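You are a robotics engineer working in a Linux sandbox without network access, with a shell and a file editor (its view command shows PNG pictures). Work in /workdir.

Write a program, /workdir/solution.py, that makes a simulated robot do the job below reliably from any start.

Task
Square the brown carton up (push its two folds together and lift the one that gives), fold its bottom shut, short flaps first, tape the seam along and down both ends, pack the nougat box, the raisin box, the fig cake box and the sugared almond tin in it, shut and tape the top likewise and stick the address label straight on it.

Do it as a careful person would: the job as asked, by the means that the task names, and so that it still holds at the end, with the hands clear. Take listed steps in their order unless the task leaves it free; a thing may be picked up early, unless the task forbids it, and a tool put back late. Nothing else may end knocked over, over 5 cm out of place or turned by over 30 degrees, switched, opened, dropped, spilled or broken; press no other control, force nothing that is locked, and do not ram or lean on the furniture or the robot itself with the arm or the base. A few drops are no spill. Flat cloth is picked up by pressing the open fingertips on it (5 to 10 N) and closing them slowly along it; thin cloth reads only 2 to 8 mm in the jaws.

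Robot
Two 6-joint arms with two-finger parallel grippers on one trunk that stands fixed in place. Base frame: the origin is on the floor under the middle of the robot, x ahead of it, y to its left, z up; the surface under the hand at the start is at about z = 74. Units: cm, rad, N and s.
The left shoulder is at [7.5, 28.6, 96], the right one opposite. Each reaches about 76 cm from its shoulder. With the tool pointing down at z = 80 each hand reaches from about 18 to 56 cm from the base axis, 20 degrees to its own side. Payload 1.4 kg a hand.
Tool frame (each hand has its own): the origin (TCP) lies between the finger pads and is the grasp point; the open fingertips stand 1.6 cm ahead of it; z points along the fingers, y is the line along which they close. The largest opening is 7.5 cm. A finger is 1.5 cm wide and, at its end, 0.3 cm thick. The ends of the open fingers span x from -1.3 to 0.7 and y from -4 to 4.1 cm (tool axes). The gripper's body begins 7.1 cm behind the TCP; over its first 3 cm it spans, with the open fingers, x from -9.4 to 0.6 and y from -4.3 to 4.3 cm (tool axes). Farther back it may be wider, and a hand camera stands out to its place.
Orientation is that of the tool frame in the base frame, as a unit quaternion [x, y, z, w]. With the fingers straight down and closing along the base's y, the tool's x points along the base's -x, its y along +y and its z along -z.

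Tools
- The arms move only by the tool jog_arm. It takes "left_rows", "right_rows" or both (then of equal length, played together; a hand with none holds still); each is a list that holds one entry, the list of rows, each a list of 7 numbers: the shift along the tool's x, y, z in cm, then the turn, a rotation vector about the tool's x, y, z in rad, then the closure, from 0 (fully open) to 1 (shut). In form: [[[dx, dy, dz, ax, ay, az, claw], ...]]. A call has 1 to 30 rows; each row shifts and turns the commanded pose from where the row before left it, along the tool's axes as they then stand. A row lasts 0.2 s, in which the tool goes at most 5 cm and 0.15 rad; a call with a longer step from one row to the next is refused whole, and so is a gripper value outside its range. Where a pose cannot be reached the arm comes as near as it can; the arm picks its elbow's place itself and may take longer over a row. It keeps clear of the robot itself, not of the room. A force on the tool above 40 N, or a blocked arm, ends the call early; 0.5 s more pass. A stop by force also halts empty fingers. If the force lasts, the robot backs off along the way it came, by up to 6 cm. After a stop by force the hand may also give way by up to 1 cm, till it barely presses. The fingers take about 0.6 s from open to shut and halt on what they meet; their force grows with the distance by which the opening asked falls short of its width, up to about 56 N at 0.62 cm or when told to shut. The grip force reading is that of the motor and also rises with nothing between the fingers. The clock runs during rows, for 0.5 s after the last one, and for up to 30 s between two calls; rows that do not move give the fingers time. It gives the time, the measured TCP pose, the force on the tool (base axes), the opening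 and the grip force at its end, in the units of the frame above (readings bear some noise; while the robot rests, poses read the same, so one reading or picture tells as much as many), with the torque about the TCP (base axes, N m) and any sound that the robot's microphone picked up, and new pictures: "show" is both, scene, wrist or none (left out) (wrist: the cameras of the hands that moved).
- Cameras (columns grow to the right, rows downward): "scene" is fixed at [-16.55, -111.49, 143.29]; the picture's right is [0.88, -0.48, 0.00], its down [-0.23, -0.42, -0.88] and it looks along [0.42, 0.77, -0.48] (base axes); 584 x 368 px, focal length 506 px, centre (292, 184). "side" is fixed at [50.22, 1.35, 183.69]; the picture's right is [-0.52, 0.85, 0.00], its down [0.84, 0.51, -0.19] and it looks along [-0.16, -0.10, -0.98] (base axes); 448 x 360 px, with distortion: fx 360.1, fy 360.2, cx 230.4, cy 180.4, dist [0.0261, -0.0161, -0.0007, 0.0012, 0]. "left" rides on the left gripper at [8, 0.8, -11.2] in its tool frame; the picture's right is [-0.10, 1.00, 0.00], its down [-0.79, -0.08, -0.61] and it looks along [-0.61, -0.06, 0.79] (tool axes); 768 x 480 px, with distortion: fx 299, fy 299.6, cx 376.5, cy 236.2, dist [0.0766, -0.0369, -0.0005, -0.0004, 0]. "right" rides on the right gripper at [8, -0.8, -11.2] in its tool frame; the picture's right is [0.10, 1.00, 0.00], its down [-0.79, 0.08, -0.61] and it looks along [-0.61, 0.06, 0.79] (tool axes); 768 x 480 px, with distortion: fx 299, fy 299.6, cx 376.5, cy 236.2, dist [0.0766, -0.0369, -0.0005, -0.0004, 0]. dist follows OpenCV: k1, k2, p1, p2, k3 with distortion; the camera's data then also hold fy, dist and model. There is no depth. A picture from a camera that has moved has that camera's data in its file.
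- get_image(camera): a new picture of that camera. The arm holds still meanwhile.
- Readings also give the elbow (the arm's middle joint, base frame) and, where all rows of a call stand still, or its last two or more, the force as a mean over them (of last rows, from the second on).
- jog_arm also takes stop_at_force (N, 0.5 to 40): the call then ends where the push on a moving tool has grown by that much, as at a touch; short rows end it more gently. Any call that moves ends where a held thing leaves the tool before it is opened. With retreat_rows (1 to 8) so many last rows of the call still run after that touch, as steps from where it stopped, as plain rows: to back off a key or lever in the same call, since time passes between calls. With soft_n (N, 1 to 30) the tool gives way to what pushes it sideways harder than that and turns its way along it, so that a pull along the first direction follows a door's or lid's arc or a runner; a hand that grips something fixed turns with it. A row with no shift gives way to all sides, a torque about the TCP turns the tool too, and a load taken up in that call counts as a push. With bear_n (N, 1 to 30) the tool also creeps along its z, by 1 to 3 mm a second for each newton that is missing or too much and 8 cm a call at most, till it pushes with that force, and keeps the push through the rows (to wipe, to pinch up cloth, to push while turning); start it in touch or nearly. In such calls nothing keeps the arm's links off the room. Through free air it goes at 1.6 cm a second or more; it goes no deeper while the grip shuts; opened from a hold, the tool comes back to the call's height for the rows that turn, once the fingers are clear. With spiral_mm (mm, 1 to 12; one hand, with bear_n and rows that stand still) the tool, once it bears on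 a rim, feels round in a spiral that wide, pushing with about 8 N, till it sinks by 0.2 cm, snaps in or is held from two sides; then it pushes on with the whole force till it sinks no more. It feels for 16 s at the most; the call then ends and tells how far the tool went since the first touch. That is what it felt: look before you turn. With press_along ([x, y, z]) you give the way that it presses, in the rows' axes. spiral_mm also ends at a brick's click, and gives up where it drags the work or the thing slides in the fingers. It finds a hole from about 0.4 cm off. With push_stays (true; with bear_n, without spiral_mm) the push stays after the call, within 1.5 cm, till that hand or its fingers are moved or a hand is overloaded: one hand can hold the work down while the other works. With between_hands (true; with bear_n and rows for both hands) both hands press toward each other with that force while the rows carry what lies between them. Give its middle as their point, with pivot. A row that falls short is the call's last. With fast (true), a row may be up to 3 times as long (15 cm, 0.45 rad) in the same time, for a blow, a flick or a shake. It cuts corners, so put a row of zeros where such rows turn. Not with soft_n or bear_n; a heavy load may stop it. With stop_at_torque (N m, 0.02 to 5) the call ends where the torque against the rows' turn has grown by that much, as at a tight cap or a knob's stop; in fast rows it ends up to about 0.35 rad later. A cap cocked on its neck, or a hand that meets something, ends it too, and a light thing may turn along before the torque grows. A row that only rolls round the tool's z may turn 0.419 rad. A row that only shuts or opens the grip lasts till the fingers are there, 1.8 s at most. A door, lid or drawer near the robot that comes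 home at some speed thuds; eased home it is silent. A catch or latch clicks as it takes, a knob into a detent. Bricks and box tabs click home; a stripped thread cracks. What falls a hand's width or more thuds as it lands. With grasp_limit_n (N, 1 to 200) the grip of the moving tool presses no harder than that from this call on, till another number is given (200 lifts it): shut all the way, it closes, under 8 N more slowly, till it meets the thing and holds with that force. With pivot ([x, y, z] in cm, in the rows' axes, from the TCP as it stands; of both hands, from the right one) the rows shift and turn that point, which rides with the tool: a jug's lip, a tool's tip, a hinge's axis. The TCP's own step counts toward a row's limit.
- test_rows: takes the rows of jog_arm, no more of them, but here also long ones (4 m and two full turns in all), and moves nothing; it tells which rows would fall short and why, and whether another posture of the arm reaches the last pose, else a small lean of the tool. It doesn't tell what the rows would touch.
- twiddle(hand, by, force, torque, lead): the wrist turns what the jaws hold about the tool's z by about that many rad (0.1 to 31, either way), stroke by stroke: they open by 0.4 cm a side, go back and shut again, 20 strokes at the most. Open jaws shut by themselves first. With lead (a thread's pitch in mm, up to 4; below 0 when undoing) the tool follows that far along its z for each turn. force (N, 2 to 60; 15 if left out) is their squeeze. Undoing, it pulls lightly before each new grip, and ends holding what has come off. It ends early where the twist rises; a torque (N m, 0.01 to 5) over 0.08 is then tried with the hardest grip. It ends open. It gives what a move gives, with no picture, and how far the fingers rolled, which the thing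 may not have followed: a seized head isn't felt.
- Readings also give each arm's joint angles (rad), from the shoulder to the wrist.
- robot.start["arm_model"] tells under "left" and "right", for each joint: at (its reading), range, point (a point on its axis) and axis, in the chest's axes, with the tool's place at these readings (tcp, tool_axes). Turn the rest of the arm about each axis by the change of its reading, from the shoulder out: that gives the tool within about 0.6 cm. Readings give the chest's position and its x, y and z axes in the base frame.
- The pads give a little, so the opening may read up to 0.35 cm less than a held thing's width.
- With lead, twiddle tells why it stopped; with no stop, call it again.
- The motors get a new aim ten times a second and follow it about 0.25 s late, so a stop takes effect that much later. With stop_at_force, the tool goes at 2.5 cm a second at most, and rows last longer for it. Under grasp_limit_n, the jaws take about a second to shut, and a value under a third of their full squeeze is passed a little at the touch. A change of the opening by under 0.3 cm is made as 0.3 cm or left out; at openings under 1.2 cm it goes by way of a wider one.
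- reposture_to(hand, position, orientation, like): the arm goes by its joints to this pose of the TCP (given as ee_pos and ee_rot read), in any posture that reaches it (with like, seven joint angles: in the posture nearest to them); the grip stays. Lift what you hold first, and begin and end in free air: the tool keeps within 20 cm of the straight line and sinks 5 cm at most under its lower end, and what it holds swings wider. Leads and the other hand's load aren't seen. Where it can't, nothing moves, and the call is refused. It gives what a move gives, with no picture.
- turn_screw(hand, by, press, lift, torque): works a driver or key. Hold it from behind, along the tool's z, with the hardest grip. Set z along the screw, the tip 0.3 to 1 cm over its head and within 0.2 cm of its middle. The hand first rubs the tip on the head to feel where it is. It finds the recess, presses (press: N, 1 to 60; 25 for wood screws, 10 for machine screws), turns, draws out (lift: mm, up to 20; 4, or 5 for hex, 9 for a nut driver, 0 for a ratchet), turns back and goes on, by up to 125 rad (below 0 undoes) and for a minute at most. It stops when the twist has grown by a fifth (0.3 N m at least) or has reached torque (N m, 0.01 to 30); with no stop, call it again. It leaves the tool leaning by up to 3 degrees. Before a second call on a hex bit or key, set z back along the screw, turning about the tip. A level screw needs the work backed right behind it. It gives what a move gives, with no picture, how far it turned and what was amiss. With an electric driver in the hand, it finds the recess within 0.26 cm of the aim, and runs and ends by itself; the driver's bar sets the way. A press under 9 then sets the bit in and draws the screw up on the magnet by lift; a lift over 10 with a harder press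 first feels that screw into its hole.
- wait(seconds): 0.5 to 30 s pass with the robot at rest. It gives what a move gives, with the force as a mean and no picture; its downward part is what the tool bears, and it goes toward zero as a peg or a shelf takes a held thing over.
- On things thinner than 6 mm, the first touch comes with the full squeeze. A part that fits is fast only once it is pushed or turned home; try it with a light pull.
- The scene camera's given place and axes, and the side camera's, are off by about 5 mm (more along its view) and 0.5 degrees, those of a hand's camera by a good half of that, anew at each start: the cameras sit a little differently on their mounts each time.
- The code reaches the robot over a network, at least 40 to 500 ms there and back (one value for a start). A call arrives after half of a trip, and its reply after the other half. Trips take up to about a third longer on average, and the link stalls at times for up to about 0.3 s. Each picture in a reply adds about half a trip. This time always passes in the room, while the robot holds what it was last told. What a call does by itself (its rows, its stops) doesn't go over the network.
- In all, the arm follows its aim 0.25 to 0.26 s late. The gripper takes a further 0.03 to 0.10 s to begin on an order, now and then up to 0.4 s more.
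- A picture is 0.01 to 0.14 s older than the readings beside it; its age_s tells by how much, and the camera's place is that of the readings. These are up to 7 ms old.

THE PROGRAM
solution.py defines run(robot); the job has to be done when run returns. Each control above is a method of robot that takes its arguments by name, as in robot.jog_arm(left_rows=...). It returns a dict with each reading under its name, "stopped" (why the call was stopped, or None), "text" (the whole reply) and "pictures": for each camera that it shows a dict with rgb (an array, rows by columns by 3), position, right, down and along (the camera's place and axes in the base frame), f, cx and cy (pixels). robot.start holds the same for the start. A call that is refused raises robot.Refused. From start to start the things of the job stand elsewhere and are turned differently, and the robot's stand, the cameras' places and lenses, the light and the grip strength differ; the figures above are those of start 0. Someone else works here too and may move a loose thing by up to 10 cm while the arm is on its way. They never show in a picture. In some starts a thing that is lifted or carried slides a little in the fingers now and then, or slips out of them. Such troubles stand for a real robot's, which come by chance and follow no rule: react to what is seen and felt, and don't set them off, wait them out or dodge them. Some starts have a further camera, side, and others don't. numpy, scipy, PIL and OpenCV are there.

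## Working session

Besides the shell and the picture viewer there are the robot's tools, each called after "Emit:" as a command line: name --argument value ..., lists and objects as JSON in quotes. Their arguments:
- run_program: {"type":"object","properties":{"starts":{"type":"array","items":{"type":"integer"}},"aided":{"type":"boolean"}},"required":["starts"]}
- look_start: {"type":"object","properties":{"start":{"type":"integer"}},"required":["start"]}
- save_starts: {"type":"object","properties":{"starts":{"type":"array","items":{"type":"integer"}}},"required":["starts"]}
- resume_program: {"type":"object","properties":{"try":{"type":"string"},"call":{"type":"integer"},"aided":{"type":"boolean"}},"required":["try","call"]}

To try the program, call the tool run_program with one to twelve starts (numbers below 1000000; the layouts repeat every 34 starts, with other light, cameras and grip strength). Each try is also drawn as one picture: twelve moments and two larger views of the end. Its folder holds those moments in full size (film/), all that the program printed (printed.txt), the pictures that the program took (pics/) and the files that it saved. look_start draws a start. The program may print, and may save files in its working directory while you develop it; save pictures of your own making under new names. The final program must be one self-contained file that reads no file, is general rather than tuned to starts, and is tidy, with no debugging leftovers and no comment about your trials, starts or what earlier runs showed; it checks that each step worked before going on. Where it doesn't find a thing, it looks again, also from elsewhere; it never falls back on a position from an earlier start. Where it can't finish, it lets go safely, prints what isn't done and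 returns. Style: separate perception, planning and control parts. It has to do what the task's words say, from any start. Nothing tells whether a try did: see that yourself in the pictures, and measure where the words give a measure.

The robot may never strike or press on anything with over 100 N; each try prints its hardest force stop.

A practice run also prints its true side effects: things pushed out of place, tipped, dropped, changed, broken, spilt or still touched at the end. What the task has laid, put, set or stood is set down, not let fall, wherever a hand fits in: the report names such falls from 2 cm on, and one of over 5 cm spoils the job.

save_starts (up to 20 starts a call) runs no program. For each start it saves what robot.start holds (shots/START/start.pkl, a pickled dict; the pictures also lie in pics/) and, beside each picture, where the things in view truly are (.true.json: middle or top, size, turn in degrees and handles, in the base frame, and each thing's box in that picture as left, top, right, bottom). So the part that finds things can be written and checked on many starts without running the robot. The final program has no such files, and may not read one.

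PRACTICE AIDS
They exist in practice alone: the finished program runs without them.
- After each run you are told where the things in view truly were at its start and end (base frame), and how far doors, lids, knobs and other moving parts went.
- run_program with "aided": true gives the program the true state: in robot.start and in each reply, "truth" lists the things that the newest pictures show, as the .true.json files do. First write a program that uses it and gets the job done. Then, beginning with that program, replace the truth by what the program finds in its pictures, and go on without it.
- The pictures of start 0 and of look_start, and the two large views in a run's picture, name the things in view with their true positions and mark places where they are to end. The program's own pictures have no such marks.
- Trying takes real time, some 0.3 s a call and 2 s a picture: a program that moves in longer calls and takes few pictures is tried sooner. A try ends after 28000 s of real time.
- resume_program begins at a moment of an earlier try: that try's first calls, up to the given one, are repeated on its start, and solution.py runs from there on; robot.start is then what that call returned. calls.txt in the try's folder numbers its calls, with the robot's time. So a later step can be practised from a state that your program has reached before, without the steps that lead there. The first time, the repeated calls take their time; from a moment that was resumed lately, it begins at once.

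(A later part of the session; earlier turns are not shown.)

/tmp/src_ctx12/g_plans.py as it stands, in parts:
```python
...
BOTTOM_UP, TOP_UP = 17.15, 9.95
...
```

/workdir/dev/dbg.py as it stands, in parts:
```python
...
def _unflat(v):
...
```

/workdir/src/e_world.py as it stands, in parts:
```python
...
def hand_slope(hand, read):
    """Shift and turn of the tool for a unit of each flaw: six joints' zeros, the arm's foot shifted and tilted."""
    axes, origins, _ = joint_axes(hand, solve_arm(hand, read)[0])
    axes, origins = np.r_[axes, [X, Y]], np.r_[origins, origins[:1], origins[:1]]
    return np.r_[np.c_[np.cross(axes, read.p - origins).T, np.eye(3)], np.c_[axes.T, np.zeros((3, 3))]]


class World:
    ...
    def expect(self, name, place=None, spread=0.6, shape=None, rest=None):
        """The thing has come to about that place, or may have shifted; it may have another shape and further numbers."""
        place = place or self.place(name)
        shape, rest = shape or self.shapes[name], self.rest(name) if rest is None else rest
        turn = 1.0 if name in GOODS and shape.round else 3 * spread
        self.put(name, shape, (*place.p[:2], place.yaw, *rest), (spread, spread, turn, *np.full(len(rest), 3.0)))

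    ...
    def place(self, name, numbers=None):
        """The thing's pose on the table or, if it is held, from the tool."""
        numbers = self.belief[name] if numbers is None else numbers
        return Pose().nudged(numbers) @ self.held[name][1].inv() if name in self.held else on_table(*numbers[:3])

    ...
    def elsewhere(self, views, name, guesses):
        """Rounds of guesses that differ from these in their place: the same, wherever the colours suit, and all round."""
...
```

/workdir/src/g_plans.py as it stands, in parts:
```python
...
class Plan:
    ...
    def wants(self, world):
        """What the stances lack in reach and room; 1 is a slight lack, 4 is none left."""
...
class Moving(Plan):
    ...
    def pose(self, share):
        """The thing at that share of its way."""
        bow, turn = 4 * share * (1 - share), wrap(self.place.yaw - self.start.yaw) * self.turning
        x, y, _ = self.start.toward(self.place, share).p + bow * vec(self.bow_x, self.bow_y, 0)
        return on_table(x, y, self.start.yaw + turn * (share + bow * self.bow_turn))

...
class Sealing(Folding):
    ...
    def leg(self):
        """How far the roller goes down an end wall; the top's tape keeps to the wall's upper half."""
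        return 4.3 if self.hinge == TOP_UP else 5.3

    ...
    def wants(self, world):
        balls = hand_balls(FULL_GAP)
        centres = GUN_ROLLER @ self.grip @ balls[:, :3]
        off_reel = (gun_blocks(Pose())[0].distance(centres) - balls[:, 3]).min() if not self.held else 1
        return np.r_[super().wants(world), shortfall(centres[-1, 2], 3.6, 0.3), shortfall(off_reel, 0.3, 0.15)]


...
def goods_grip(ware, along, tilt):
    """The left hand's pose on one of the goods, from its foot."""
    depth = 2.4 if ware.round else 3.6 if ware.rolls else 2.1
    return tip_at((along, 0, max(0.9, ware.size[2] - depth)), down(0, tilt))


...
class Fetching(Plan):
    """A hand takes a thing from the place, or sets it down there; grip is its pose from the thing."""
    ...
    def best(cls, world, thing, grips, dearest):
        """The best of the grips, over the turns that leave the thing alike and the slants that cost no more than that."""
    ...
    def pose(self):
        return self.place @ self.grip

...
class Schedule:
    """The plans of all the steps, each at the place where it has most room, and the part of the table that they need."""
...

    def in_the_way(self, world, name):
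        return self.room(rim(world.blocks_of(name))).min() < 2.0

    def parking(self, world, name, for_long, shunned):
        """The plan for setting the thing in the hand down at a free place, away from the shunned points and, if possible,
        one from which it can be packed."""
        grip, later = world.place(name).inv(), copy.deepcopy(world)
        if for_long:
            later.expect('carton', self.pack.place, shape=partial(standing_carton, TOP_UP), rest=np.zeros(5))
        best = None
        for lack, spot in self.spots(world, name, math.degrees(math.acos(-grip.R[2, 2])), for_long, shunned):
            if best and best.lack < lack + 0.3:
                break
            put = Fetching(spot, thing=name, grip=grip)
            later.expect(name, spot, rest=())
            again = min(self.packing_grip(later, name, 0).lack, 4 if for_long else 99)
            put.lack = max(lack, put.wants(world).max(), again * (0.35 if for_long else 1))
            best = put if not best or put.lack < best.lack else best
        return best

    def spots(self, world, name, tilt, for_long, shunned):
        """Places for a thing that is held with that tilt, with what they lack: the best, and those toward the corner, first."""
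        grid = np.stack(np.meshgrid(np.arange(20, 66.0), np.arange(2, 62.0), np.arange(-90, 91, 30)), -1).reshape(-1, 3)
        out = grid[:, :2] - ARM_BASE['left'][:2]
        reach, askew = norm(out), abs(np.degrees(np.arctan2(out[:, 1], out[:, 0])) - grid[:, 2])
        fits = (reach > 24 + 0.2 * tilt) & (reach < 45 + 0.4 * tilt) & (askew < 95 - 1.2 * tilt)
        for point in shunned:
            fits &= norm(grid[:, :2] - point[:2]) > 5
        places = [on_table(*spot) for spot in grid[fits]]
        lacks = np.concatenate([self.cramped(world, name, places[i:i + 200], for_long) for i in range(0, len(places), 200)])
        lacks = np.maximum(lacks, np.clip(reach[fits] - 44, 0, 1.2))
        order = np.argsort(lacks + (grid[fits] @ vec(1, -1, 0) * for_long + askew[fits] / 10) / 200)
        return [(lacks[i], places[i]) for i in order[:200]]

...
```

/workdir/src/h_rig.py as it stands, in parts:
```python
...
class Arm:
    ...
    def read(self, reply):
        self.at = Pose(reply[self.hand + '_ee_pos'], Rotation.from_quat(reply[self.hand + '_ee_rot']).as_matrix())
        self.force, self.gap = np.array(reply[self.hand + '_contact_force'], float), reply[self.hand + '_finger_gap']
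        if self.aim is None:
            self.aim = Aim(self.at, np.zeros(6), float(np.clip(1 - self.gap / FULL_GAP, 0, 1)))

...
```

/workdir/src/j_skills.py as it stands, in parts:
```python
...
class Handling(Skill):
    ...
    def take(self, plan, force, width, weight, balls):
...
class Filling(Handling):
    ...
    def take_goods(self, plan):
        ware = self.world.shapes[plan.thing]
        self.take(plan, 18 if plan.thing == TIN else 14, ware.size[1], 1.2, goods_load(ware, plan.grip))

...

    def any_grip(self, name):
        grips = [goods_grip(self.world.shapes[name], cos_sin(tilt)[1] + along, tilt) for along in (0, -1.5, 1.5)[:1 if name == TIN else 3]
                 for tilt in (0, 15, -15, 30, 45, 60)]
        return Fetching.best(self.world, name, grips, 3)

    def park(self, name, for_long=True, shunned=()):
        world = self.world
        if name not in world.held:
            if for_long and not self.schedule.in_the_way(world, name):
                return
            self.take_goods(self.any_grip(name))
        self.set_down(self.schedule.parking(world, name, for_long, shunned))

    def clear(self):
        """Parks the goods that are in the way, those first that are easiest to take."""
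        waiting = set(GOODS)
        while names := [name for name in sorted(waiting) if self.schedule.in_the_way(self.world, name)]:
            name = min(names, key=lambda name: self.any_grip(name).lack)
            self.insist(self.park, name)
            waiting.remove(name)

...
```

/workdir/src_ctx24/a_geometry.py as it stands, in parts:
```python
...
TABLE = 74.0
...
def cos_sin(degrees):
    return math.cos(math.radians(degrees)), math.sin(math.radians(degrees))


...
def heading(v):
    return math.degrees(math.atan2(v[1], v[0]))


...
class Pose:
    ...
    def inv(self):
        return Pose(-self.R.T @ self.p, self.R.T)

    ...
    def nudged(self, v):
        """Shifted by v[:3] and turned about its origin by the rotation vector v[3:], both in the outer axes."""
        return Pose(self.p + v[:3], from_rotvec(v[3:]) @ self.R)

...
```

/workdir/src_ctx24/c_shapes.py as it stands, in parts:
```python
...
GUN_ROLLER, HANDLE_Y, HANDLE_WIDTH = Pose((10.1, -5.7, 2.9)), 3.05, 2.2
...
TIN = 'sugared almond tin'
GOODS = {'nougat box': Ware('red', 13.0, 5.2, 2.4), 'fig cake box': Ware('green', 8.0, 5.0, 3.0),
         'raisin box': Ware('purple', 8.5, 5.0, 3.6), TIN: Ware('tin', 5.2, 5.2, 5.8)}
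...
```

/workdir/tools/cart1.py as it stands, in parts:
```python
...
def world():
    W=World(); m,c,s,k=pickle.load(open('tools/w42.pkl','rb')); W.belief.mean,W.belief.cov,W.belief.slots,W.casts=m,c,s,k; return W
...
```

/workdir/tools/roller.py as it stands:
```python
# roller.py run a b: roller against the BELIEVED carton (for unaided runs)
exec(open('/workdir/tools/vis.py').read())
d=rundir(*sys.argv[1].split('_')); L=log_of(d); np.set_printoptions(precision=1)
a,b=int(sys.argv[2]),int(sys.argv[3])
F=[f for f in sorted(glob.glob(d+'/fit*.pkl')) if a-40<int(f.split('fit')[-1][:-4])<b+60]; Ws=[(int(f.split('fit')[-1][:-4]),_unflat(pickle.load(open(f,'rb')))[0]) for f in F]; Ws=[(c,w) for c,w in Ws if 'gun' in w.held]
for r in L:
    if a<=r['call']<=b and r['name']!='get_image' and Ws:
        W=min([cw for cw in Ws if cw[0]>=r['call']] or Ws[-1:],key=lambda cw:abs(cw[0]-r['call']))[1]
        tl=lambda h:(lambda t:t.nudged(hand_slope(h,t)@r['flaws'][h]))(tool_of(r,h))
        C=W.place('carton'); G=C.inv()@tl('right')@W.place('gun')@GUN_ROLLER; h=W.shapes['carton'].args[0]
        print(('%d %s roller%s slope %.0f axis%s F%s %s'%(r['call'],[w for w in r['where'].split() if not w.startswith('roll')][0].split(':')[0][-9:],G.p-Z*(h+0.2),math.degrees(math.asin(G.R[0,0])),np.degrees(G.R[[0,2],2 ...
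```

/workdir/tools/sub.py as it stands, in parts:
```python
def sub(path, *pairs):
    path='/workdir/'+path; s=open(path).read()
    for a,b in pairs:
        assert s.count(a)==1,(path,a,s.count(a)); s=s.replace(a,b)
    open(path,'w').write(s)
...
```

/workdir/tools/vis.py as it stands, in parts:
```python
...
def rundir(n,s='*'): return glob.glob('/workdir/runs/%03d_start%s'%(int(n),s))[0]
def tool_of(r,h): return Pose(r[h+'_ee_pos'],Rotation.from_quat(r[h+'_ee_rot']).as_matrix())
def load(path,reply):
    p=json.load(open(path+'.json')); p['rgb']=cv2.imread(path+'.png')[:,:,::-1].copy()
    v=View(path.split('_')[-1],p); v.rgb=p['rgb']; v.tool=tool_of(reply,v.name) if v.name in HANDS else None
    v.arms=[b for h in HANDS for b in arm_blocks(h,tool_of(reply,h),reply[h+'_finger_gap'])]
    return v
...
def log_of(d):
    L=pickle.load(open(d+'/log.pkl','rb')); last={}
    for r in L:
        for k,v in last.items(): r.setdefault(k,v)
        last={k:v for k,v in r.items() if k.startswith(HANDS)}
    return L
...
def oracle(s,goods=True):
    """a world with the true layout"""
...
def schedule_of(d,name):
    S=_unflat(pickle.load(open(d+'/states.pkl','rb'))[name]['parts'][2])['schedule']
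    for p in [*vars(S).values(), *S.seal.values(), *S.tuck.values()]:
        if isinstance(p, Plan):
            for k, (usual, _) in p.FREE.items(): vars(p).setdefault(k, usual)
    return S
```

```bash
cd /workdir; cat > tools/legstat.py <<'E'
# legstat.py RUN..: roller depth on the end walls (believed), with what was heard
exec(open('/workdir/tools/vis.py').read())
for a in sys.argv[1:]:
    d=rundir(*a.split('_')); L=log_of(d)
    calls=[r['call'] for r in L if 'lay_leg' in r.get('where','')]
    fits={int(f.split('fit')[-1][:-4]):f for f in glob.glob(d+'/fit*.pkl')}
    out=[];last=-9;W=None
    for r in L:
        if r['call'] in calls and r['name']!='get_image':
            if r['call']>last+3:
                c=min((c for c in fits if c>r['call']),default=None); W=None
                for c in sorted(fits,key=lambda c:abs(c-r['call']))[:6]:
                    w=_unflat(pickle.load(open(fits[c],'rb')))[0]
                    if 'gun' in w.held: W=w;break
                out.append('|')
            last=r['call']
            if W is None: continue
            t=tool_of(r,'right'); t=t.nudged(hand_slope('right',t)@r['flaws']['right'])
            G=W.place('carton').inv()@t@W.place('gun')@GUN_ROLLER; h=W.shapes['carton'].args[0]
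            out.append('%.1f%s'%(-(G.p[2]-h-0.2),''.join(x.strip()[0].upper() if x.strip()[0]=='s' else 'r' for x in (r.get('heard') or '').split(',') if x.strip())))
    print(a[4:],' '.join(out))
E
timeout 550 python3 tools/legstat.py 124_200 124_203 124_204 124_205 124_206 124_207 124_208 124_209 124_210 123_28 123_29 123_30 123_31 123_102 123_72 123_110 121_61 121_45 121_39 121_13 121_15 2>&1 | cut -c1-260
```

```text
200 | 5.5 5.5 5.5 3.3r 1.3r | 1.7 1.9r 2.5 3.2 5.5r | 4.3 4.6r 4.1Sr 2.8r 1.5r | 2.1 2.1 1.9r 2.4 3.3r 4.3Sr
203 | 5.2 5.5 5.3 3.2r 1.3r | 1.6 2.1 2.2r 2.2 3.7r 5.2 | 4.6 4.5r 3.0Sr 3.6SrSr 1.4rr | 1.9 2.1r 2.2 3.1 4.4rSr
204 | 4.9 5.4 5.4 3.1r 1.0rr | 1.7 2.3r 2.4 3.3 5.3r | 4.0 4.7r 4.7 2.5Sr 1.3r | 2.1 2.1 2.2r 2.3 3.1 4.2r
205 | 5.4 5.5 5.4 3.2r 1.4 | 1.8 2.0r 2.4 3.2 5.2r | 4.5 4.6r 4.5Sr 2.4r 1.3r | 2.0 2.0 2.1r 2.2 3.3 4.4r
206 | 5.3 5.4 5.4 3.2 1.4r | 1.7 2.1 2.1r 2.1 3.3r 5.7 | 4.3 4.5r 4.5 2.6Sr 1.4 | 1.9 2.5 2.6 2.1r 2.2 3.2 4.3rSr
207 | 5.2 5.4 5.2 3.4r 1.1rr | 2.0 2.1r 2.4 3.3 5.2r | 4.5 4.1r 4.2 2.8r 1.5 | 1.7 1.9 2.3r 2.5 3.2 4.0r
208 | 5.0 5.4 5.3 3.2r 1.1r | 1.8 2.1r 2.3 3.2 5.3r | 3.6 5.2 3.3 4.8r 4.4 2.5Sr 1.0r | 2.2 2.4 2.3 2.0r 2.2 3.1 4.2r
209 | 5.3 5.6 5.6 2.9r 1.3 | 1.6 2.1 2.1r 2.3 3.2 5.6r | 4.4 4.4r 3.6Sr 3.4SrSr 1.3r | 2.1 2.1r 2.2 3.3 4.3r
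210 | 5.1 5.6 5.6 3.0r 1.4 | 1.8 2.3r 2.4 3.2 5.1r | 5.1 4.6 4.6 4.0r 4.0 3.6 1.4 | 3.8 4.8 4.8 3.6rSr 3.7 4.6Sr 1.3 | 4.2 4.5r 4.4 3.1Sr 1.5 | 1.8 2.7r 1.9 3.2 4.2r
28 | 5.2 5.6 5.4 3.3r 1.3r | 1.7 1.9r 2.3 3.0 5.4 | 4.4 4.5rSr 4.4 2.6r 1.2r | 1.8 1.8 2.6r 2.7 3.0 4.2r
29 | 5.3 5.5 5.4 3.2r 1.1r | 1.5 2.0 2.3r 2.3 3.2 5.3r | 4.3 4.7 4.5r 2.9r 1.0r | 1.8 2.4r 2.4 3.0 4.3r
30 | 5.4 5.5 5.4 3.3r 1.3r | 2.4 1.9 1.6r 1.8 3.8r 5.0 | 3.0 7.4 2.1 3.6r 4.5Sr 2.6Sr 1.3r | 2.0 1.9 2.2r 2.3 3.0 4.3rSr
31 | 5.2 5.5 4.5 3.9r 1.6r | 1.7 2.1r 2.3 3.3r 5.3 | 4.4 4.6r 4.5 2.5Sr 1.3r | 2.0 2.0 2.2r 2.3 3.1 4.2rSr
102 | 5.4 5.5 5.3 3.2r 1.4r | 2.0 1.8r 2.4 3.4r 5.4 | 5.0 5.0 4.4 2.5r 2.1 2.7 1.7 | 1.8 1.7 2.4r 2.5 2.9 4.3r
72 | 5.2 5.5 5.4 3.5r 1.2r | 2.0 2.1r 2.3 3.1 5.4r | 4.1 4.7r 4.6 2.5r 1.2r | 2.1 2.0 2.2r 2.4 3.3 4.5r
110 | 5.2 5.6 5.5 3.2r 1.3 | 1.9 2.1r 2.3 2.9 5.5r | 4.3 4.4r 4.4 2.6r 1.2r | 2.0 1.7r 2.2 3.4 4.3r
61 | 5.3 5.5 5.3 3.4 1.3rr | 1.9 2.1r 2.2 3.1 5.5r | 4.4 4.3rSr 4.3 2.9r 1.4r | 1.6 1.8 2.7r 2.7 2.9 4.2r
45 | 5.1 5.8 5.6 3.0r 1.5r | 1.7 1.6 1.9 2.5r 2.2 3.3r 5.2 | 3.9 5.4 4.9 4.2r 4.5 3.4 1.9r | 2.0 2.2r 2.2 2.9 4.3r
39 | 5.2 5.4 5.4 2.9r 1.0 | 1.6 2.1 2.5r 2.6 3.1 5.2r | 4.1 4.6r 4.2Sr 2.9r 1.3r | 1.9 2.3r 2.3 3.2 4.2r
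13 | 5.3 5.4 5.5 3.2r 1.2r | 1.6 2.1 2.1r 2.3 3.4 5.0 | 4.2 4.6r 4.5 2.7Sr 1.4r | 2.1 2.1r 2.4 3.3r 4.3
15 | 5.1 5.7 5.6 3.4r 1.2rr | 1.9 2.5r 2.5 3.1r 5.2 | 3.9 5.1 4.8 4.2r 4.2 3.0r 1.3r | 1.9 1.9 2.3r 2.3 2.9 4.3rSr
```

```bash
cd /workdir; python3 tools/roller.py 124_210 884 897; echo; python3 tools/roller.py 124_210 930 941; echo; python3 tools/roller.py 124_210 972 988 | head -14; echo; python3 tools/roller.py 124_203 911 918;  python3 tools/roller.py 124_206 912 921; cat /tmp/d1.txt /tmp/d2.txt | cut -c1-200 | grep "^3 \|^25\|^22"
```

```text
884 lay_leg roller[12.6 -0 -1.3] slope 17 axis[0.9 -0.4] F[6 0 -4] 
885 y_far_leg roller[13.6 -0.2 0.5] slope 27 axis[0.6 -0.2] F[2 -1 -4] 
886 y_far_leg roller[13 -0.1 0.4] slope 27 axis[0.7 -0.3] F[2 -1 -4] 
891 y_far_leg roller[12.4 -0.1 1.1] slope 31 axis[0.5 -0.1] F[2 -2 -5] 
892 y_far_leg roller[9.5 0.5 2.3] slope 32 axis[1.3 -1.3] F[2 0 -2] 
893 y_far_leg roller[9.2 0.5 2.3] slope 32 axis[1.5 -1.6] F[-1 0 -4] 
894 lay_seam roller[9.6 0.4 1.5] slope 29 axis[1.8 -2 ] F[-2 1 3] snap, rip
895 lay_seam roller[7.5 0.1 1.4] slope 23 axis[1.7 -2.2] F[-1 2 4] rip
896 lay_seam roller[3.1 0.2 1.5] slope 18 axis[1.5 -2.5] F[2 -1 4] rip
897 back_off roller[3.1 0.2 1.5] slope 18 axis[1.4 -2.7] F[2 0 4] 

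930 lay_leg roller[12.6 -0 -1.3] slope 18 axis[0.5 0.1] F[6 -1 -4] 
931 y_far_leg roller[13.2 -0.2 0.4] slope 27 axis[0.2 0.4] F[2 -1 -4] 
936 y_far_leg roller[12.5 -0.1 1.3] slope 31 axis[0.1 0.1] F[1 -1 -4] 
937 y_far_leg roller[8.9 0.3 1.8] slope 30 axis[0.1 -0.8] F[2 -1 -2] 
938 y_far_leg roller[8.9 0.2 2.1] slope 30 axis[0 -0.8] F[-2 0 -4] 
939 lay_seam roller[10  0.4 1.6] slope 27 axis[0.5 -1.2] F[-2 0 3] snap, rip
940 lay_seam roller[8 0.1 1.5] slope 23 axis[1.1 -1 ] F[0 0 5] rip
941 lay_seam roller[5.7 1 1.8] slope 19 axis[0.7 -2.2] F[-3 1 -4] rip

972 tape roller[15.1 0.1 3.2] slope 36 axis[0.2 -0.1] F[-1 0 -4] 
973 tape roller[15.1 0.1 3.2] slope 36 axis[0.2 -0.1] F[0 0 -4] 
974 tape roller[15.1 0.1 3.2] slope 36 axis[0.2 -0.1] F[0 0 -5] 
975 y_far_leg roller[14.6 0.2 1.1] slope 28 axis[0.3 -0.3] F[-2 1 -5] 
976 y_far_leg roller[14.4 0.1 -3.4] slope 17 axis[0 -0.3] F[1 -1 -4] 
977 lay_leg roller[13.8 0.2 -4.2] slope 10 axis[0.2 -0.2] F[0 0 -4] 
978 lay_leg roller[12.9 0.2 -4.5] slope 9 axis[0.4 -0.3] F[-1 0 -5] rip
979 lay_leg roller[12.8 0.1 -4.4] slope 9 axis[0.4 -0.3] F[4 0 -4] 
980 lay_leg roller[12.7 0 -3.1] slope 12 axis[0.8 -0 ] F[3 1 -5] snap, rip
981 lay_leg roller[12.6 0 -1.5] slope 19 axis[0.7 0.1] F[6 -1 -5] 
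982 y_far_leg roller[13 -0.1 0.3] slope 27 axis[0.2 -0 ] F[2 0 -4] 
987 y_far_leg roller[12.4 -0.2 1.4] slope 32 axis[-0  0.1] F[1 -1 -5] 
988 y_far_leg roller[8.5 0.7 1.7] slope 30 axis[0.4 -1.7] F[1 -1 -3] rip

912 y_far_leg roller[12.3 -0  1.2] slope 32 axis[-0.2 0.7] F[2 -2 -4] 
913 y_far_leg roller[8.9 1 2.2] slope 32 axis[1.3 -1.1] F[3 0 -2] 
914 y_far_leg roller[8.6 0.6 2.1] slope 31 axis[1.3 -1 ] F[-1 1 -4] 
915 lay_seam roller[9.9 0 1.4] slope 28 axis[1.4 -1.2] F[-1 0 2] rip
916 lay_seam roller[7.8 0 1.4] slope 23 axis[1.3 -1.1] F[1 0 2] rip
917 lay_seam roller[2.7 0.2 1.4] slope 16 axis[1.2 -1.7] F[2 0 4] rip
918 _far_half roller[2.6 0.2 1.4] slope 16 axis[1.3 -1.7] F[2 0 4] 
916 y_far_leg roller[12.3 -0  1.2] slope 32 axis[-0.3 0.4] F[2 0 -4] 
917 y_far_leg roller[9.5 0.5 2.3] slope 33 axis[0.3 -0.6] F[3 0 -2] 
918 y_far_leg roller[9.4 0.5 2.2] slope 32 axis[0.3 -0.7] F[1 0 -3] 
919 lay_seam roller[9.6 0.4 1.5] slope 29 axis[0.8 -1.3] F[-1 -1 2] rip
920 lay_seam roller[7.3 0.2 1.4] slope 24 axis[1 -1.4] F[-1 2 4] rip
921 lay_seam roller[3.1 0.2 1.5] slope 18 axis[1.1 -1.6] F[3 -1 6] rip
3 sim 1187 calls 484 pics 228 cpu 48 fig(30,27) sug(42,45) nou(45,33) slidelr0.8 slidelr1.0 bring bring | 
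25 sim 1187 calls 486 pics 221 cpu 37 fig(31,45) sug(41,46) slidel1.0 bring nou(36,24) fig(35,24) bring | 
22 sim 1182 calls 485 pics 223 cpu 39 fig(31,49) sug(41,50) slidelr1.0 bring nou(40,35) fig(39,35) bring | 
```

```bash
cd /workdir; cat tools/dry.py | head -120; sed -n 1,137p src/g_plans.py
```

```text
# dry.py "range(34)" [v]: the whole job on a kinematic stand-in, with true places
exec(open('/workdir/tools/vis.py').read())
import traceback
V=len(sys.argv)>2
class Fake:
    Refused=KeyError
    def __init__(s,k): s.start=pickle.load(open('/workdir/shots/%d/start.pkl'%[j for j in range(k%34,1000,34) if os.path.exists('/workdir/shots/%d/start.pkl'%j)][0],'rb'))
def note(s):
    if s.split(':')[0] not in [n.split(':')[0] for n in NOTES]: NOTES.append(s)
def jog(self,steps,options):
    global SIM,NC; SIM+=0.2*len(steps)+0.8; NC+=1; self.heard+='rip'
    where=sys._getframe(2).f_code.co_name; f=sys._getframe(2)
    while isinstance(f.f_locals.get('self'),(Rig,Eyes)): f=f.f_back
    tag='%s%d'%(f.f_code.co_name,f.f_lineno)+('<'+f.f_back.f_code.co_name if f.f_code.co_name in ('approach','roll') else '')
    for h in steps[0]:
        arm=self.arms[h]; q=np.array([solve_arm(h,s[h].pose)[0] for s in steps]); ms=[solve_arm(h,s[h].command) for s in steps]
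        m=min(min(st,*(a-JOINT_LOW),*(JOINT_HIGH-a)) for a,st in ms)
        if m<0.0: note('%s %s J:%.2f'%(tag,h[0],m))
        if where!='travel':
            room=self.room(h,None,('carton',*[n for n in CUR if n in self.world.shapes])); room.others=None; g=room.gaps(q)
            if g[:,:2].min()<-0.3: note('%s %s trunk:%.1f'%(tag,h[0],g[:,:2].min()))
            if g[:,3:].min()<0.2: note('%s %s thing:%.1f'%(tag,h[0],g[:,3:].min()))
        arm.aim=steps[-1][h]; arm.at=arm.aim.pose
        arm.gap=FULL_GAP*(1-arm.aim.claw) if arm.aim.claw<1 else f.f_locals.get('width',arm.gap if arm.weight else 0.3)
    a=arms_apart(*[np.array([solve_arm(h,s[h].command if h in s else self.arms[h].aim.command)[0] for s in steps]) for h in HANDS]).min()
    if a<1.5: note('%s apart:%.1f'%(tag,a))
Rig.jog=jog
_check=check
def check(c,t):
    if t!='the finger has missed the rim': _check(c,t)
def wait(self,t):
    global SIM; SIM+=t
Rig.wait=wait
Rig.skim=lambda self,h,way,reach,hover:(self.move(**{h:self.goal(h).shifted(way*1.8+Z*(TABLE+hover-(self.goal(h)@TIP)[2]))}),self.goal(h))[1]
def see(self,name,*hands,guesses=()):
    global NP; NP+=len(hands)+2
    if guesses: self.world.expect(name,*guesses[-1])
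    return [1]
Rig.view=lambda *a:None; Eyes.see=see; Eyes.views=lambda *a:[]; World.colour=lambda s,v,p,pts:None if p=='white' else 1; World.update=lambda *a:True
def survey(self):
    o=oracle(S); 
    for n in o.shapes: self.world.put(n,o.shapes[n],o.belief[n],[.3]*3)
    self.world.floor=TABLE; self.rest(*HANDS)
Eyes.survey=survey
Skill.insist=lambda self,step,*a:step(*a)
_take=Handling.take
def take(self,plan,*a):
    CUR[:]=[plan.thing]
    if plan.wants(self.world).max()>2.5: note('take %s lack:%.0f'%(plan.thing[:3],plan.wants(self.world).max()))
    _take(self,plan,*a)
Handling.take=take
_sd=Handling.set_down
def sd(self,plan):
    CUR[:]=[plan.thing]
    if plan.thing!='gun': DID.append('%s(%.0f,%.0f)%s'%(plan.thing[:3],*plan.place.p[:2],'!%.0f'%plan.lack if plan.lack>1.5 else ''))
    _sd(self,plan)
Handling.set_down=sd
_st=Sliding.stroke
_dr=Skill.draw
def dr(self,move,width):
    CUR[:]=[move.thing]
    if move.thing=='gun': DID.append('draw%.0f/%.0f!%.0f'%(move.start.gap(move.place)[0],57*move.start.gap(move.place)[1],move.lack))
    _dr(self,move,width)
Skill.draw=dr
def st(self,w):
    r=_st(self,w); DID.append('slide%s%.1f'%(''.join(h[0] for h in r.points),r.shares[-1]) if r else 'NOSLIDE'); return r
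Sliding.stroke=st
_bo=Bringing.options.__func__
_way=Bringing.way
def way(self):
    if sys._getframe(1).f_code.co_name!='stances' and self.thing=='carton' and self.crowding(job.world).max()>2: note('carry %s:%.0f'%(sys._getframe(1).f_code.co_name,self.crowding(job.world).max()))
    return _way(self)
Bringing.way=way
Bringing.options=classmethod(lambda c,*a:(DID.append('bring'),_bo(c,*a))[1])
_route=Room.route
def route(self,a,b,spare):
    t=time.time(); r=_route(self,a,b,spare)
    if r is None and V: print('     no route',self.hand,spare,'%.1fs'%(time.time()-t),'q',a,b,'gaps',*[np.r_[g[:3],g[3:-1].min(),g[-1]] for g in self.gaps(np.array([a,b]))])
    return r
Room.route=route
for S in eval(sys.argv[1]):
    NOTES,DID,CUR,SIM,NC,NP=[],[],[],0,0,0; t0=time.time(); job=Job(Fake(S))
    for words,action in job.steps():
        t=time.time(); s0=SIM
        if 'label' in words: CUR[:]=['feeder']
        try: action()
        except Trouble as e:
            tb=[f for f in traceback.extract_tb(e.__traceback__) if 'skills' in f.filename]
            NOTES.append('TROUBLE %s: %s (%s)'%(words,e,' '.join('%s%d'%(f.name,f.lineno) for f in tb))); break
        if V and words.startswith('find'): print({k:'%.0f %.0f %.0f !%.1f'%(*v.place.p[:2],v.place.yaw,v.lack) for k,v in vars(job.taping.schedule).items() if isinstance(v,Plan)})
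        if V: print('   %-36s sim %3.0f cpu %.1f'%(words,SIM-s0,time.time()-t))
    print(S,'sim %.0f calls %d pics %d cpu %.0f'%(SIM,NC,NP,time.time()-t0),' '.join(DID),'|','; '.join(NOTES),flush=True)


# ======================================================================================================================
# Planning: the stances of each step, and where on the table they have room
# ======================================================================================================================
EDGE, FINGER_ROOM = vec(0.5, 0, 1.6), 3.6


def footprint(place, length=LENGTH + 2 * BOARD, width=WIDTH + 2 * BOARD):
    """The room over a rectangle on the table."""
    return Block(place, (length, width, 200))


def shortfall(have, need, scale):
    return np.maximum(need - np.ravel(have), 0) / scale


class Plan:
    """A step at a place of the carton (x along it). FREE: the numbers that it may choose, with usual value and leeway."""
    FREE = {}
    OPENING, SPARE, APART, OVERHANG, LEFTMOST = 3.0, 2.4, 3.2, 0.0, 19.0
    thing, lack = 'carton', 0.0

    def __init__(self, place=None, **given):
        self.place = place
        vars(self).update({name: usual for name, (usual, _) in self.FREE.items()}, **given)

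    def at(self, place):
        moved = copy.copy(self)
        moved.place = place
        return moved

    def follow(self, world):
        """Takes over where the thing is now believed to be."""
        self.place = world.place(self.thing)

    def stances(self):
        """Key stances, each a pose or push for one hand or both."""
        return []

    def footprints(self):
        """The room that the carton takes up in this step."""
        return [footprint(self.place)]

    def own(self, hand):
        return hand_balls(self.OPENING)

    def obstacles(self, world):
        return world.blocks(self.thing, *GOODS)

    def wants(self, world):
        """What the stances lack in reach and room; 1 is a slight lack, 4 is none left."""
        stances, blocks, wants, led = self.stances(), self.obstacles(world), [], {}
        for hand in HANDS:
            poses = {i: stance[hand] for i, stance in enumerate(stances) if hand in stance}
            if poses:
                room = Room(world, hand, self.own(hand), blocks)
                q, margins = map(np.array, zip(*map(room.posture, poses.values())))
                led[hand] = dict(zip(poses, q + [strain(hand, pose) for pose in poses.values()]))
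                centres, radii = room.balls(q)
                wants += [shortfall(margins, 0.16, 0.04), shortfall(room.trunk_gaps(np.array(list(led[hand].values()))), 1.5, 0.5),
                          shortfall((distances(blocks, centres).min(-1) - radii).min(1), self.SPARE, self.SPARE / 4),
                          shortfall((centres[..., 2] - TABLE - radii)[:, 19:].min(1), 1.2, 0.3)]
        pairs = [i for i, stance in enumerate(stances) if len(stance) == 2]
        if pairs:
            wants.append(shortfall(arms_apart(*(np.array([led[hand][i] for i in pairs]) for hand in HANDS)), self.APART, 0.6))
        return np.concatenate(wants + [self.crowding(world)])

    def crowding(self, world):
        """What the carton lacks in room among the things, within the table's edges and beside the place for the goods."""
        if not self.footprints():
            return np.zeros(0)
        low = rim(world.blocks('carton', *GOODS))
        low = low[low[:, 2] < TABLE + 9]
        return shortfall([(block.distance(low).min() - 2.4, world.spare(rim([block])).min() + self.OVERHANG,
                           (self.LEFTMOST - rim([block])[:, 1].max()) / 4) for block in self.footprints()], 0, 0.6)

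    def taken(self, world):
        """Balls (x, y, z, radius) that the arms take up in this step."""
        balls = []
        for hand, pose in (item for stance in self.stances() for item in stance.items()):
            room = Room(world, hand, self.own(hand))
            centres, radii = room.balls(room.posture(pose)[0])
            balls.append(np.c_[centres[0], radii])
        return np.vstack(balls)


def tune(world, plans, leeway=()):
    """Sets the plans' free numbers and, given a leeway, their common place (x, y, yaw); gives the worst lack left."""
    free = [(plan, name, *values) for plan in plans for name, values in plan.FREE.items()]
    first, moves = plans[0].place, len(leeway)
    place_of = lambda steps: on_table(*(vec(*first.p[:2], first.yaw) + steps * leeway))

    def residuals(steps):
        for (plan, name, usual, spread), step in zip(free, steps[moves:]):
            setattr(plan, name, usual + spread * step)
        for plan in plans if moves else ():
            plan.place = place_of(steps[:3])
        return np.concatenate([steps] + [plan.wants(world) for plan in plans])

    starts = np.zeros((1, moves + len(free)))
    if moves and residuals(starts[0]).max() > 2:
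        grid = np.array([(x, y, turn) for x in np.arange(-1.2, 1.3, 0.4) for y in np.arange(-2.8, 2.9, 0.35) for turn in (-2, -1, 0, 1)])
        crowded = np.array([max(plan.at(place_of(at)).crowding(world).max() for plan in plans) for at in grid])
        grid = grid[crowded < crowded.min() + 3]
        starts = np.pad(grid[np.random.default_rng(0).permutation(len(grid))[:80]], ((0, 0), (0, len(free))))
        starts = starts[np.argsort([norm(residuals(steps)) for steps in starts])]
    found = []
    while len(starts) and len(found) < 5:
        steps = starts[0]
        starts = starts[norm(starts - steps) > 1.1]
        if len(steps):
            steps = optimize.least_squares(residuals, steps, bounds=(-3, 3), ftol=1e-2, xtol=1e-2, max_nfev=25).x
        found.append(steps)
        if residuals(steps)[len(steps):].max() < 0.8:
            break
    steps = min(found, key=lambda steps: norm(residuals(steps)))
    plans[0].lack = residuals(steps)[len(steps):].max()
    return plans[0].lack


def best_of(world, plans, enough=0.3):
    """The first of the plans that lacks next to nothing, else the one that lacks least."""
    tried = []
    for plan in plans:
        plan.lack = plan.wants(world).max()
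        if plan.lack < enough:
            return plan
        tried.append(plan)
    return min(tried, key=lambda plan: plan.lack)


def suits(world, plan, near=(0.8, 0.05)):
    """Whether the carton stands about as well for the plan where it is as at the plan's place."""
    place = world.place('carton')
    return (place.gap(plan.place) < vec(*near)).all() or tune(world, [plan.at(place)]) < max(1.5, plan.lack + 0.6)
```

```bash
cd /workdir; cat > /tmp/p18.py <<'E'
exec(open('/workdir/tools/vis.py').read())
np.set_printoptions(precision=1,suppress=True,linewidth=200)
import sys
for S in eval(sys.argv[1]):
    W=oracle(S); W.floor=TABLE; sch=schedule_of(S) if 'schedule_of' in globals() else Schedule(W)
    print(S,{n:(W.place(n).p[:2].round(1).tolist(),round(W.place(n).yaw)) for n in (*GOODS,'feeder')})
    for name in GOODS:
        if not sch.in_the_way(W,name): continue
        grips=[goods_grip(W.shapes[name], cos_sin(tilt)[1] + along, tilt) for along in (0, -1.5, 1.5)[:1 if name == TIN else 3] for tilt in (0, 15, -15, 30, 45, 60)]
        p=Fetching.best(W,name,grips,3); g=p.twist@p.grip
        print('  ',name,'lack %.1f cost %.1f tilt %.0f'%(p.lack,p.cost,math.degrees(math.acos(-g.R[2,2]))),'lean dir',heading(p.pose.R[:,2]).round(),'x dir',heading(p.pose.R[:,0]).round(),g.p)
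E
python3 /tmp/p18.py "[18,14,32]"; sed -n 1,60p tools/vis.py | grep -n "def " 
```

```text
5:def rundir(n,s='*'): return glob.glob('/workdir/runs/%03d_start%s'%(int(n),s))[0]
6:def tool_of(r,h): return Pose(r[h+'_ee_pos'],Rotation.from_quat(r[h+'_ee_rot']).as_matrix())
7:def load(path,reply):
12:def things(s):
18:def draw(view,e,found=None,scale=1,hid=True):
28:def sheet(ims,cols,s=1,path='/workdir/view/a.png'):
33:def text(im,s): cv2.putText(im,s,(4,20),0,.7,(0,255,255),2); return im
34:def log_of(d):
40:def start_views(s):
45:def true_flat(T):
47:def true_blocks(T):
53:def truth_of(r):
55:def true_state(T):Traceback (most recent call last):
  File "/tmp/p18.py", line 5, in <module>
    W=oracle(S); W.floor=TABLE; sch=schedule_of(S) if 'schedule_of' in globals() else Schedule(W)
                                    ~~~~~~~~~~~^^^
TypeError: schedule_of() missing 1 required positional argument: 'name'
```

```bash
cd /workdir; sed -i 's/schedule_of(S) if .schedule_of. in globals() else //' /tmp/p18.py; python3 /tmp/p18.py "[18,14,32]"
```

```text
18 {'nougat box': ([53.2, 11.5], -88), 'fig cake box': ([42.0, -2.2], -46), 'raisin box': ([45.1, 19.9], 77), 'sugared almond tin': ([62.3, -4.5], -86), 'feeder': ([65.2, 8.0], 0)}Traceback (most recent call last):
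  File "/tmp/p18.py", line 11, in <module>
    print('  ',name,'lack %.1f cost %.1f tilt %.0f'%(p.lack,p.cost,math.degrees(math.acos(-g.R[2,2]))),'lean dir',heading(p.pose.R[:,2]).round(),'x dir',heading(p.pose.R[:,0]).round(),g.p)
                                                                                                                  ^^^^^^^^^^^^^^^^^^^^^^^^^^^^
AttributeError: 'float' object has no attribute 'round'
```

```bash
cd /workdir; sed -i 's/heading(p.pose.R\[:,2\]).round()/round(heading(p.pose.R[:,2]))/; s/heading(p.pose.R\[:,0\]).round()/round(heading(p.pose.R[:,0]))/' /tmp/p18.py; python3 /tmp/p18.py "[18,14,32]"; sed -n 1,113p src/j_skills.py
```

```text
18 {'nougat box': ([53.2, 11.5], -88), 'fig cake box': ([42.0, -2.2], -46), 'raisin box': ([45.1, 19.9], 77), 'sugared almond tin': ([62.3, -4.5], -86), 'feeder': ([65.2, 8.0], 0)}
   nougat box lack 0.6 cost 0.0 tilt 45 lean dir -88 x dir 92 [-2.1  0.   1.9]
   fig cake box lack 0.0 cost 0.0 tilt 15 lean dir -46 x dir 134 [-0.4  0.   2.4]
   raisin box lack 0.0 cost 0.0 tilt 0 lean dir 0 x dir 77 [ 0.2 -0.   3.1]
   sugared almond tin lack 1.2 cost 0.0 tilt 45 lean dir -26 x dir 154 [-0.3 -0.5  4.4]
14 {'nougat box': ([53.2, 11.5], -88), 'fig cake box': ([45.9, 4.4], 82), 'raisin box': ([44.0, 20.5], -137), 'sugared almond tin': ([56.6, -0.8], -113), 'feeder': ([65.2, 8.0], 0)}
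   nougat box lack 0.3 cost 0.0 tilt 15 lean dir -88 x dir -88 [-1.4  0.   2.5]
   fig cake box lack 0.0 cost 0.0 tilt 0 lean dir 0 x dir 82 [-1.2  0.   2.5]
   raisin box lack 0.0 cost 0.0 tilt 0 lean dir 0 x dir -137 [ 0.2 -0.   3.1]
   sugared almond tin lack 0.2 cost 0.0 tilt 45 lean dir -8 x dir 172 [ 0.2 -0.6  4.4]
32 {'nougat box': ([54.7, 22.4], -82), 'fig cake box': ([42.2, 11.1], 133), 'raisin box': ([44.5, 29.1], 121), 'sugared almond tin': ([52.6, 7.6], 176), 'feeder': ([64.0, 25.8], -9)}
   nougat box lack 2.2 cost 1.8 tilt 8 lean dir 8 x dir 98 [ 1.2 -0.7  2.5]
   fig cake box lack 0.0 cost 0.0 tilt 15 lean dir -47 x dir 133 [ 0.4 -0.   2.4]
   sugared almond tin lack 0.0 cost 0.0 tilt 15 lean dir -19 x dir 161 [ 0.4 -0.1  4.9]


# ======================================================================================================================
# Control: the steps of the job
# ======================================================================================================================
class Skill:
    """Steps that share the rig, the eyes and the schedule."""
    ATTEMPTS = 6

    def __init__(self, rig, eyes):
        self.rig, self.eyes, self.world = rig, eyes, rig.world
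        self.schedule, self.guesses, self.attempt = None, [], 0

    @property
    def flaps(self):
        return self.world.rest('carton')[1:]

    def insist(self, step, *arguments):
        """Takes a step; after trouble, frees the hands, looks again and takes it anew."""
        for self.attempt in range(self.ATTEMPTS):
            self.guesses = [self.world.guess('carton')]
            try:
                return step(*arguments)
            except Trouble:
                if self.attempt == self.ATTEMPTS - 1:
                    raise
            lost = self.back_off()
            self.eyes.seek('carton', self.guesses)
            for name in lost:
                self.recover(name)

    def recover(self, name):
        self.eyes.seek(name)

    def foresee(self, place=None, spread=0.8, flaps=(), **shape):
        """The carton is about to come to that place, with those flaps bent; after trouble it may or may not have."""
        self.world.expect('carton', place, spread, **shape)
        self.world.bent(dict(flaps))
        self.guesses.append(self.world.guess('carton'))

    def back_off(self):
        """Frees the hands from whatever they touch; what they carry stays in them. Gives the things that they have lost."""
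        rig, world, lost = self.rig, self.world, []
        for hand, arm in rig.arms.items():
            arm.point = TIP
            with contextlib.suppress(Trouble):
                if not self.eyes.resting(hand):
                    rig.lift(0.5, hand)
                    rig.move(**{hand: ()}, rest=4)
                for name, (_, grip) in [item for item in world.held.items() if item[1][0] == hand and arm.gap < 1]:
                    fallen = rig.at(hand) @ grip.inv()
                    world.expect(name, on_table(*fallen.p[:2], fallen.yaw), 2.5, rest=())
                    arm.carry()
                    lost.append(name)
                if arm.weight:
                    rig.move(**{hand: rig.at(hand).shifted(Z * np.clip(TABLE + 30 - rig.at(hand).p[2], 0, 7))}, speed=6)
                elif not self.eyes.resting(hand):
                    if arm.aim.claw == 1 and arm.gap > 0.12:
                        rig.move(**{hand: max(1 - (arm.gap + 2) / FULL_GAP, 0)}, rest=3)
                    rig.move(**{hand: [rig.at(hand).ahead(-4), rig.at(hand).ahead(-6).shifted(Z * 2)]}, speed=6)
        return lost

    def fitted(self, plan):
        """The plan, suited to where its thing now is."""
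        plan = copy.copy(plan)
        plan.follow(self.world)
        tune(self.world, [plan])
        return plan

    def approach(self, plan, stance, claw):
        """Brings the hands to stance(), which hangs on the plan; looks from there, and corrects both."""
        confirmed = False
        for _ in range(3):
            goals, believed, shape = stance(), self.world.place(plan.thing), self.world.shapes[plan.thing]
            self.eyes.rest(*(hand for hand in HANDS if hand not in goals))
            order = sorted(goals, key=lambda hand: -self.rig.apart(hand, goals[hand]))
            if len(order) == 2 and self.rig.apart(order[0], goals[order[0]]) < 2:
                self.eyes.rest(order[1])
            for hand in order:
                self.rig.travel(hand, goals[hand], 1 if self.rig.arms[hand].weight else claw[hand] if isinstance(claw, dict) else claw)
            if not self.eyes.see(plan.thing, *goals) and not confirmed:
                self.eyes.seek(plan.thing)
                confirmed = norm(self.world.place(plan.thing).p - believed.p) < 1.5
            kept = (believed.gap(self.world.place(plan.thing)) < vec(2.5, 0.4)).all() and self.world.shapes[plan.thing] is shape
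            check(kept or plan.thing == 'carton', f'the {plan.thing} has been moved')
            plan.follow(self.world)
            if all(norm(self.rig.goal(hand).p - pose.p) < 2 for hand, pose in stance().items()):
                return self.rig.reach(**stance())
        raise Trouble(f'the {plan.thing} does not keep its place')

    def pinch(self, force, *hands):
        self.rig.grip(force, *hands)
        check(all(0.1 < self.rig.gap(hand) < 1.0 for hand in hands), 'a flap is not between the fingers')

    def draw(self, move, width):
        """Pinches a thing and draws it over the table to the move's place."""
        rig, hand = self.rig, move.hand
        self.approach(move, lambda: {hand: (move.start @ move.grip).ahead(-5)}, 1 - move.OPENING / FULL_GAP)
        rig.reach(**{hand: move.start @ move.grip})
        rig.grip(30, hand)
        check(abs(rig.gap(hand) / width - 1) < 0.7, f'the {move.thing} is not between the fingers')
        self.world.expect(move.thing, move.place, 1.0)
        self.guesses.append(self.world.guess('carton'))
        rig.reach(**{hand: move.way() + [move.place @ move.grip]}, speed=7)
        rig.move(**{hand: 1 - (width + 2.6) / FULL_GAP}, rest=3)
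        rig.move(**{hand: (move.place @ move.grip).ahead(-5)})

    def bring(self, plan, hinge):
        """Draws the open carton to the plan's place, unless it stands well for it."""
        if not suits(self.world, plan):
            self.draw(best_of(self.world, Bringing.options(self.world, plan.place, hinge)), 0.5)
```

```bash
cd /workdir; cat > /tmp/p18.py <<'E'
exec(open('/workdir/tools/vis.py').read())
np.set_printoptions(precision=2,suppress=True,linewidth=200)
W=oracle(18); W.floor=TABLE; sch=Schedule(W)
def anyg(name):
    grips=[goods_grip(W.shapes[name], cos_sin(tilt)[1] + along, tilt) for along in (0, -1.5, 1.5)[:1 if name == TIN else 3] for tilt in (0, 15, -15, 30, 45, 60)]
    p=Fetching.best(W,name,grips,3); g=p.twist@p.grip
    print('  ',name,'lack %.1f cost %.1f tilt %.0f'%(p.lack,p.cost,math.degrees(math.acos(-g.R[2,2]))),'lean dir',round(heading(p.pose.R[:,2])),'x dir',round(heading(p.pose.R[:,0])),p.grip.p,p.grip.R[:,2])
    return p
for name in ('fig cake box','raisin box','nougat box'):
    p=anyg(name); W.take(name,'left',p.grip)
    put=sch.parking(W,name,True,()); print('   put',put.place.p,put.place.yaw,put.lack)
    if name=='nougat box':
        grip=W.place(name).inv(); tilt=math.degrees(math.acos(-grip.R[2,2])); sp=sch.spots(W,name,tilt,True,())
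        print(tilt,len(sp))
        for l,s in sp[::12]:
            f=Fetching(s,thing=name,grip=grip); w=f.wants(W); print('%.1f'%l,s.p[:2],round(s.yaw),w.max().round(1),w.argmax(),len(w))
    W.expect(name,put.place,rest=())
E
python3 /tmp/p18.py; grep -n "^18\|^14\|^33" /tmp/dry_all.txt | cut -c1-200
```

```text
   fig cake box lack 0.0 cost 0.0 tilt 15 lean dir -46 x dir 134 [-0.4   0.    2.38] [ 0.26  0.   -0.97]
   put [42. 34. 74.] -29.999999999999996 0.0
   raisin box lack 0.0 cost 0.0 tilt 0 lean dir 0 x dir 77 [-0.25  0.    3.1 ] [ 0.  0. -1.]
   put [42. 22. 74.] 29.999999999999996 0.0
   nougat box lack 0.0 cost 0.0 tilt 15 lean dir -88 x dir -88 [1.41 0.   2.51] [-0.26  0.   -0.97]
   put [53. 21. 74.] 59.99999999999999 35.50472970542333
14.999999999999996 200
1.2 [55. 37.] 0 250.6 21 29
1.2 [56. 34.] 30 245.0 21 29
1.2 [56. 30.] 0 265.6 21 29
1.2 [54. 30.] 30 182.4 21 29
1.2 [54. 29.] -30 185.3 21 29
1.2 [55. 32.] 60 120.4 21 29
1.2 [53. 26.] -30 172.0 21 29
1.2 [55. 28.] 30 202.5 21 29
1.2 [56. 31.] -60 129.5 21 29
1.2 [54. 28.] -60 96.5 21 29
1.2 [56. 26.] -30 245.0 21 29
1.2 [54. 26.] -60 108.9 21 29
1.2 [55. 26.] -60 132.6 21 29
1.2 [55. 26.] 60 93.8 21 29
1.2 [53. 23.] 60 37.6 23 29
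1.2 [56. 20.] -30 276.7 21 29
1.2 [55. 21.] -60 169.9 21 29
15:14 sim 64 calls 32 pics 9 cpu 35 fig(42,35) rai(42,23) nou(53,22)!6 | TROUBLE clear the work area: the left hand cannot reach its place (clear458 park451 set_down408)
19:18 sim 67 calls 32 pics 9 cpu 35 fig(42,34) rai(42,22) nou(53,21)!6 | TROUBLE clear the work area: the left hand cannot reach its place (clear458 park451 set_down408)
34:33 sim 590 calls 227 pics 115 cpu 34 sug(30,50) slidelr1.0 bring | take nou lack:7; TROUBLE pack the nougat box: the left hand cannot reach its place (pack471 park450 take_goods420 take382 approach
```

```bash
cd /workdir; cat > /tmp/e11.py <<'E'
exec(open('/workdir/tools/sub.py').read())
sub('src/g_plans.py',
("return 4.3 if self.hinge == TOP_UP else 5.3","return 4.1 if self.hinge == TOP_UP else 5.3"),
("""    def in_the_way(self, world, name):
""","""    def any_grip(self, world, name, tilts=(0, 15, -15, 30, 45, 60)):
        grips = [goods_grip(world.shapes[name], cos_sin(tilt)[1] + along, tilt)
                 for along in (0, -1.5, 1.5)[:1 if name == TIN else 3] for tilt in tilts]
        return Fetching.best(world, name, grips, 3)

    def parking_grip(self, world, name, for_long, shunned):
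        \"\"\"The grip that does best both for taking the thing and for setting it down elsewhere.\"\"\"
        found = []
        for tilts in ((0, 15, -15, 30, 45, 60), (45, 60), (15, 30), (0,)):
            plan, later = self.any_grip(world, name, tilts), copy.deepcopy(world)
            later.take(name, 'left', plan.grip)
            plan.lack = max(plan.lack, self.parking(later, name, for_long, shunned).lack)
            found.append(plan)
            if plan.lack < 2.5:
                break
        return min(found, key=lambda plan: plan.lack)

    def in_the_way(self, world, name):
"""),
("self.spots(world, name, math.degrees(math.acos(-grip.R[2, 2])), for_long, shunned)","self.spots(world, name, max(math.degrees(math.asin(grip.R[0, 2])), 0), for_long, shunned)"),
("that is held with that tilt,","that is held with that outward tilt,"))
sub('src/j_skills.py',
("""    def any_grip(self, name):
        grips = [goods_grip(self.world.shapes[name], cos_sin(tilt)[1] + along, tilt) for along in (0, -1.5, 1.5)[:1 if name == TIN else 3]
                 for tilt in (0, 15, -15, 30, 45, 60)]
        return Fetching.best(self.world, name, grips, 3)

""",""),
("self.take_goods(self.any_grip(name))","self.take_goods(self.schedule.parking_grip(world, name, for_long, shunned))"),
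("self.any_grip(name).lack","self.schedule.any_grip(self.world, name).lack"))
E
python3 /tmp/e11.py && python3 tools/build.py final >/dev/null; (python3 tools/dry.py "[18,32]" > /tmp/d1.txt 2>&1 &) ; python3 tools/dry.py "[14,8]" > /tmp/d2.txt 2>&1; sleep 5; cat /tmp/d1.txt /tmp/d2.txt | cut -c1-220
```

```text
18 sim 1228 calls 507 pics 232 cpu 53 fig(42,34) rai(42,22) nou(54,30) sug(65,37) slidelr1.0 draw2/8!0 bring nou(52,31) sug(50,30) | 
14 sim 1220 calls 506 pics 229 cpu 53 fig(42,35) rai(42,23) nou(54,31) sug(65,37) slidelr1.0 draw2/8!0 bring nou(52,31) sug(42,30) | 
8 sim 1122 calls 452 pics 214 cpu 30 fig(31,49) slidelr1.0 bring bring | 
```

```bash
cd /workdir; (python3 tools/dry.py "[9,10,11]" > /tmp/d3.txt 2>&1 &) ; python3 tools/dry.py "[15,16,19]" > /tmp/d4.txt 2>&1; sleep 8; cat /tmp/d1.txt /tmp/d3.txt /tmp/d4.txt | cut -c1-220
```

```text
18 sim 1228 calls 507 pics 232 cpu 53 fig(42,34) rai(42,22) nou(54,30) sug(65,37) slidelr1.0 draw2/8!0 bring nou(52,31) sug(50,30) | 
32 sim 1181 calls 477 pics 220 cpu 45 fig(39,45) sug(48,43) nou(37,21)!3 slidelr1.0 bring bring | crack177 l trunk:-0.5
9 sim 1142 calls 462 pics 217 cpu 32 fig(36,44) sug(34,33) slidelr1.0 bring bring | press153 l thing:-0.0; crack177 l thing:-0.0
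10 sim 1172 calls 476 pics 220 cpu 46 nou(33,41) sug(45,41) slidelr1.0 bring rai(36,30) bring | 
11 sim 1141 calls 461 pics 217 cpu 52 fig(40,44) slidelr1.0 bring sug(43,33)!2 bring | 
15 sim 1140 calls 461 pics 217 cpu 37 fig(36,41) sug(45,40) slidelr1.0 bring bring | take391 l thing:-0.1
16 sim 1224 calls 499 pics 226 cpu 68 fig(31,30) nou(44,27) rai(27,18) sug(48,16)!2 slidelr1.0 bring nou(45,27) bring | 
19 sim 1194 calls 486 pics 223 cpu 57 fig(31,32) nou(36,23) rai(47,30) sug(30,13) slidelr1.0 bring bring | 
```

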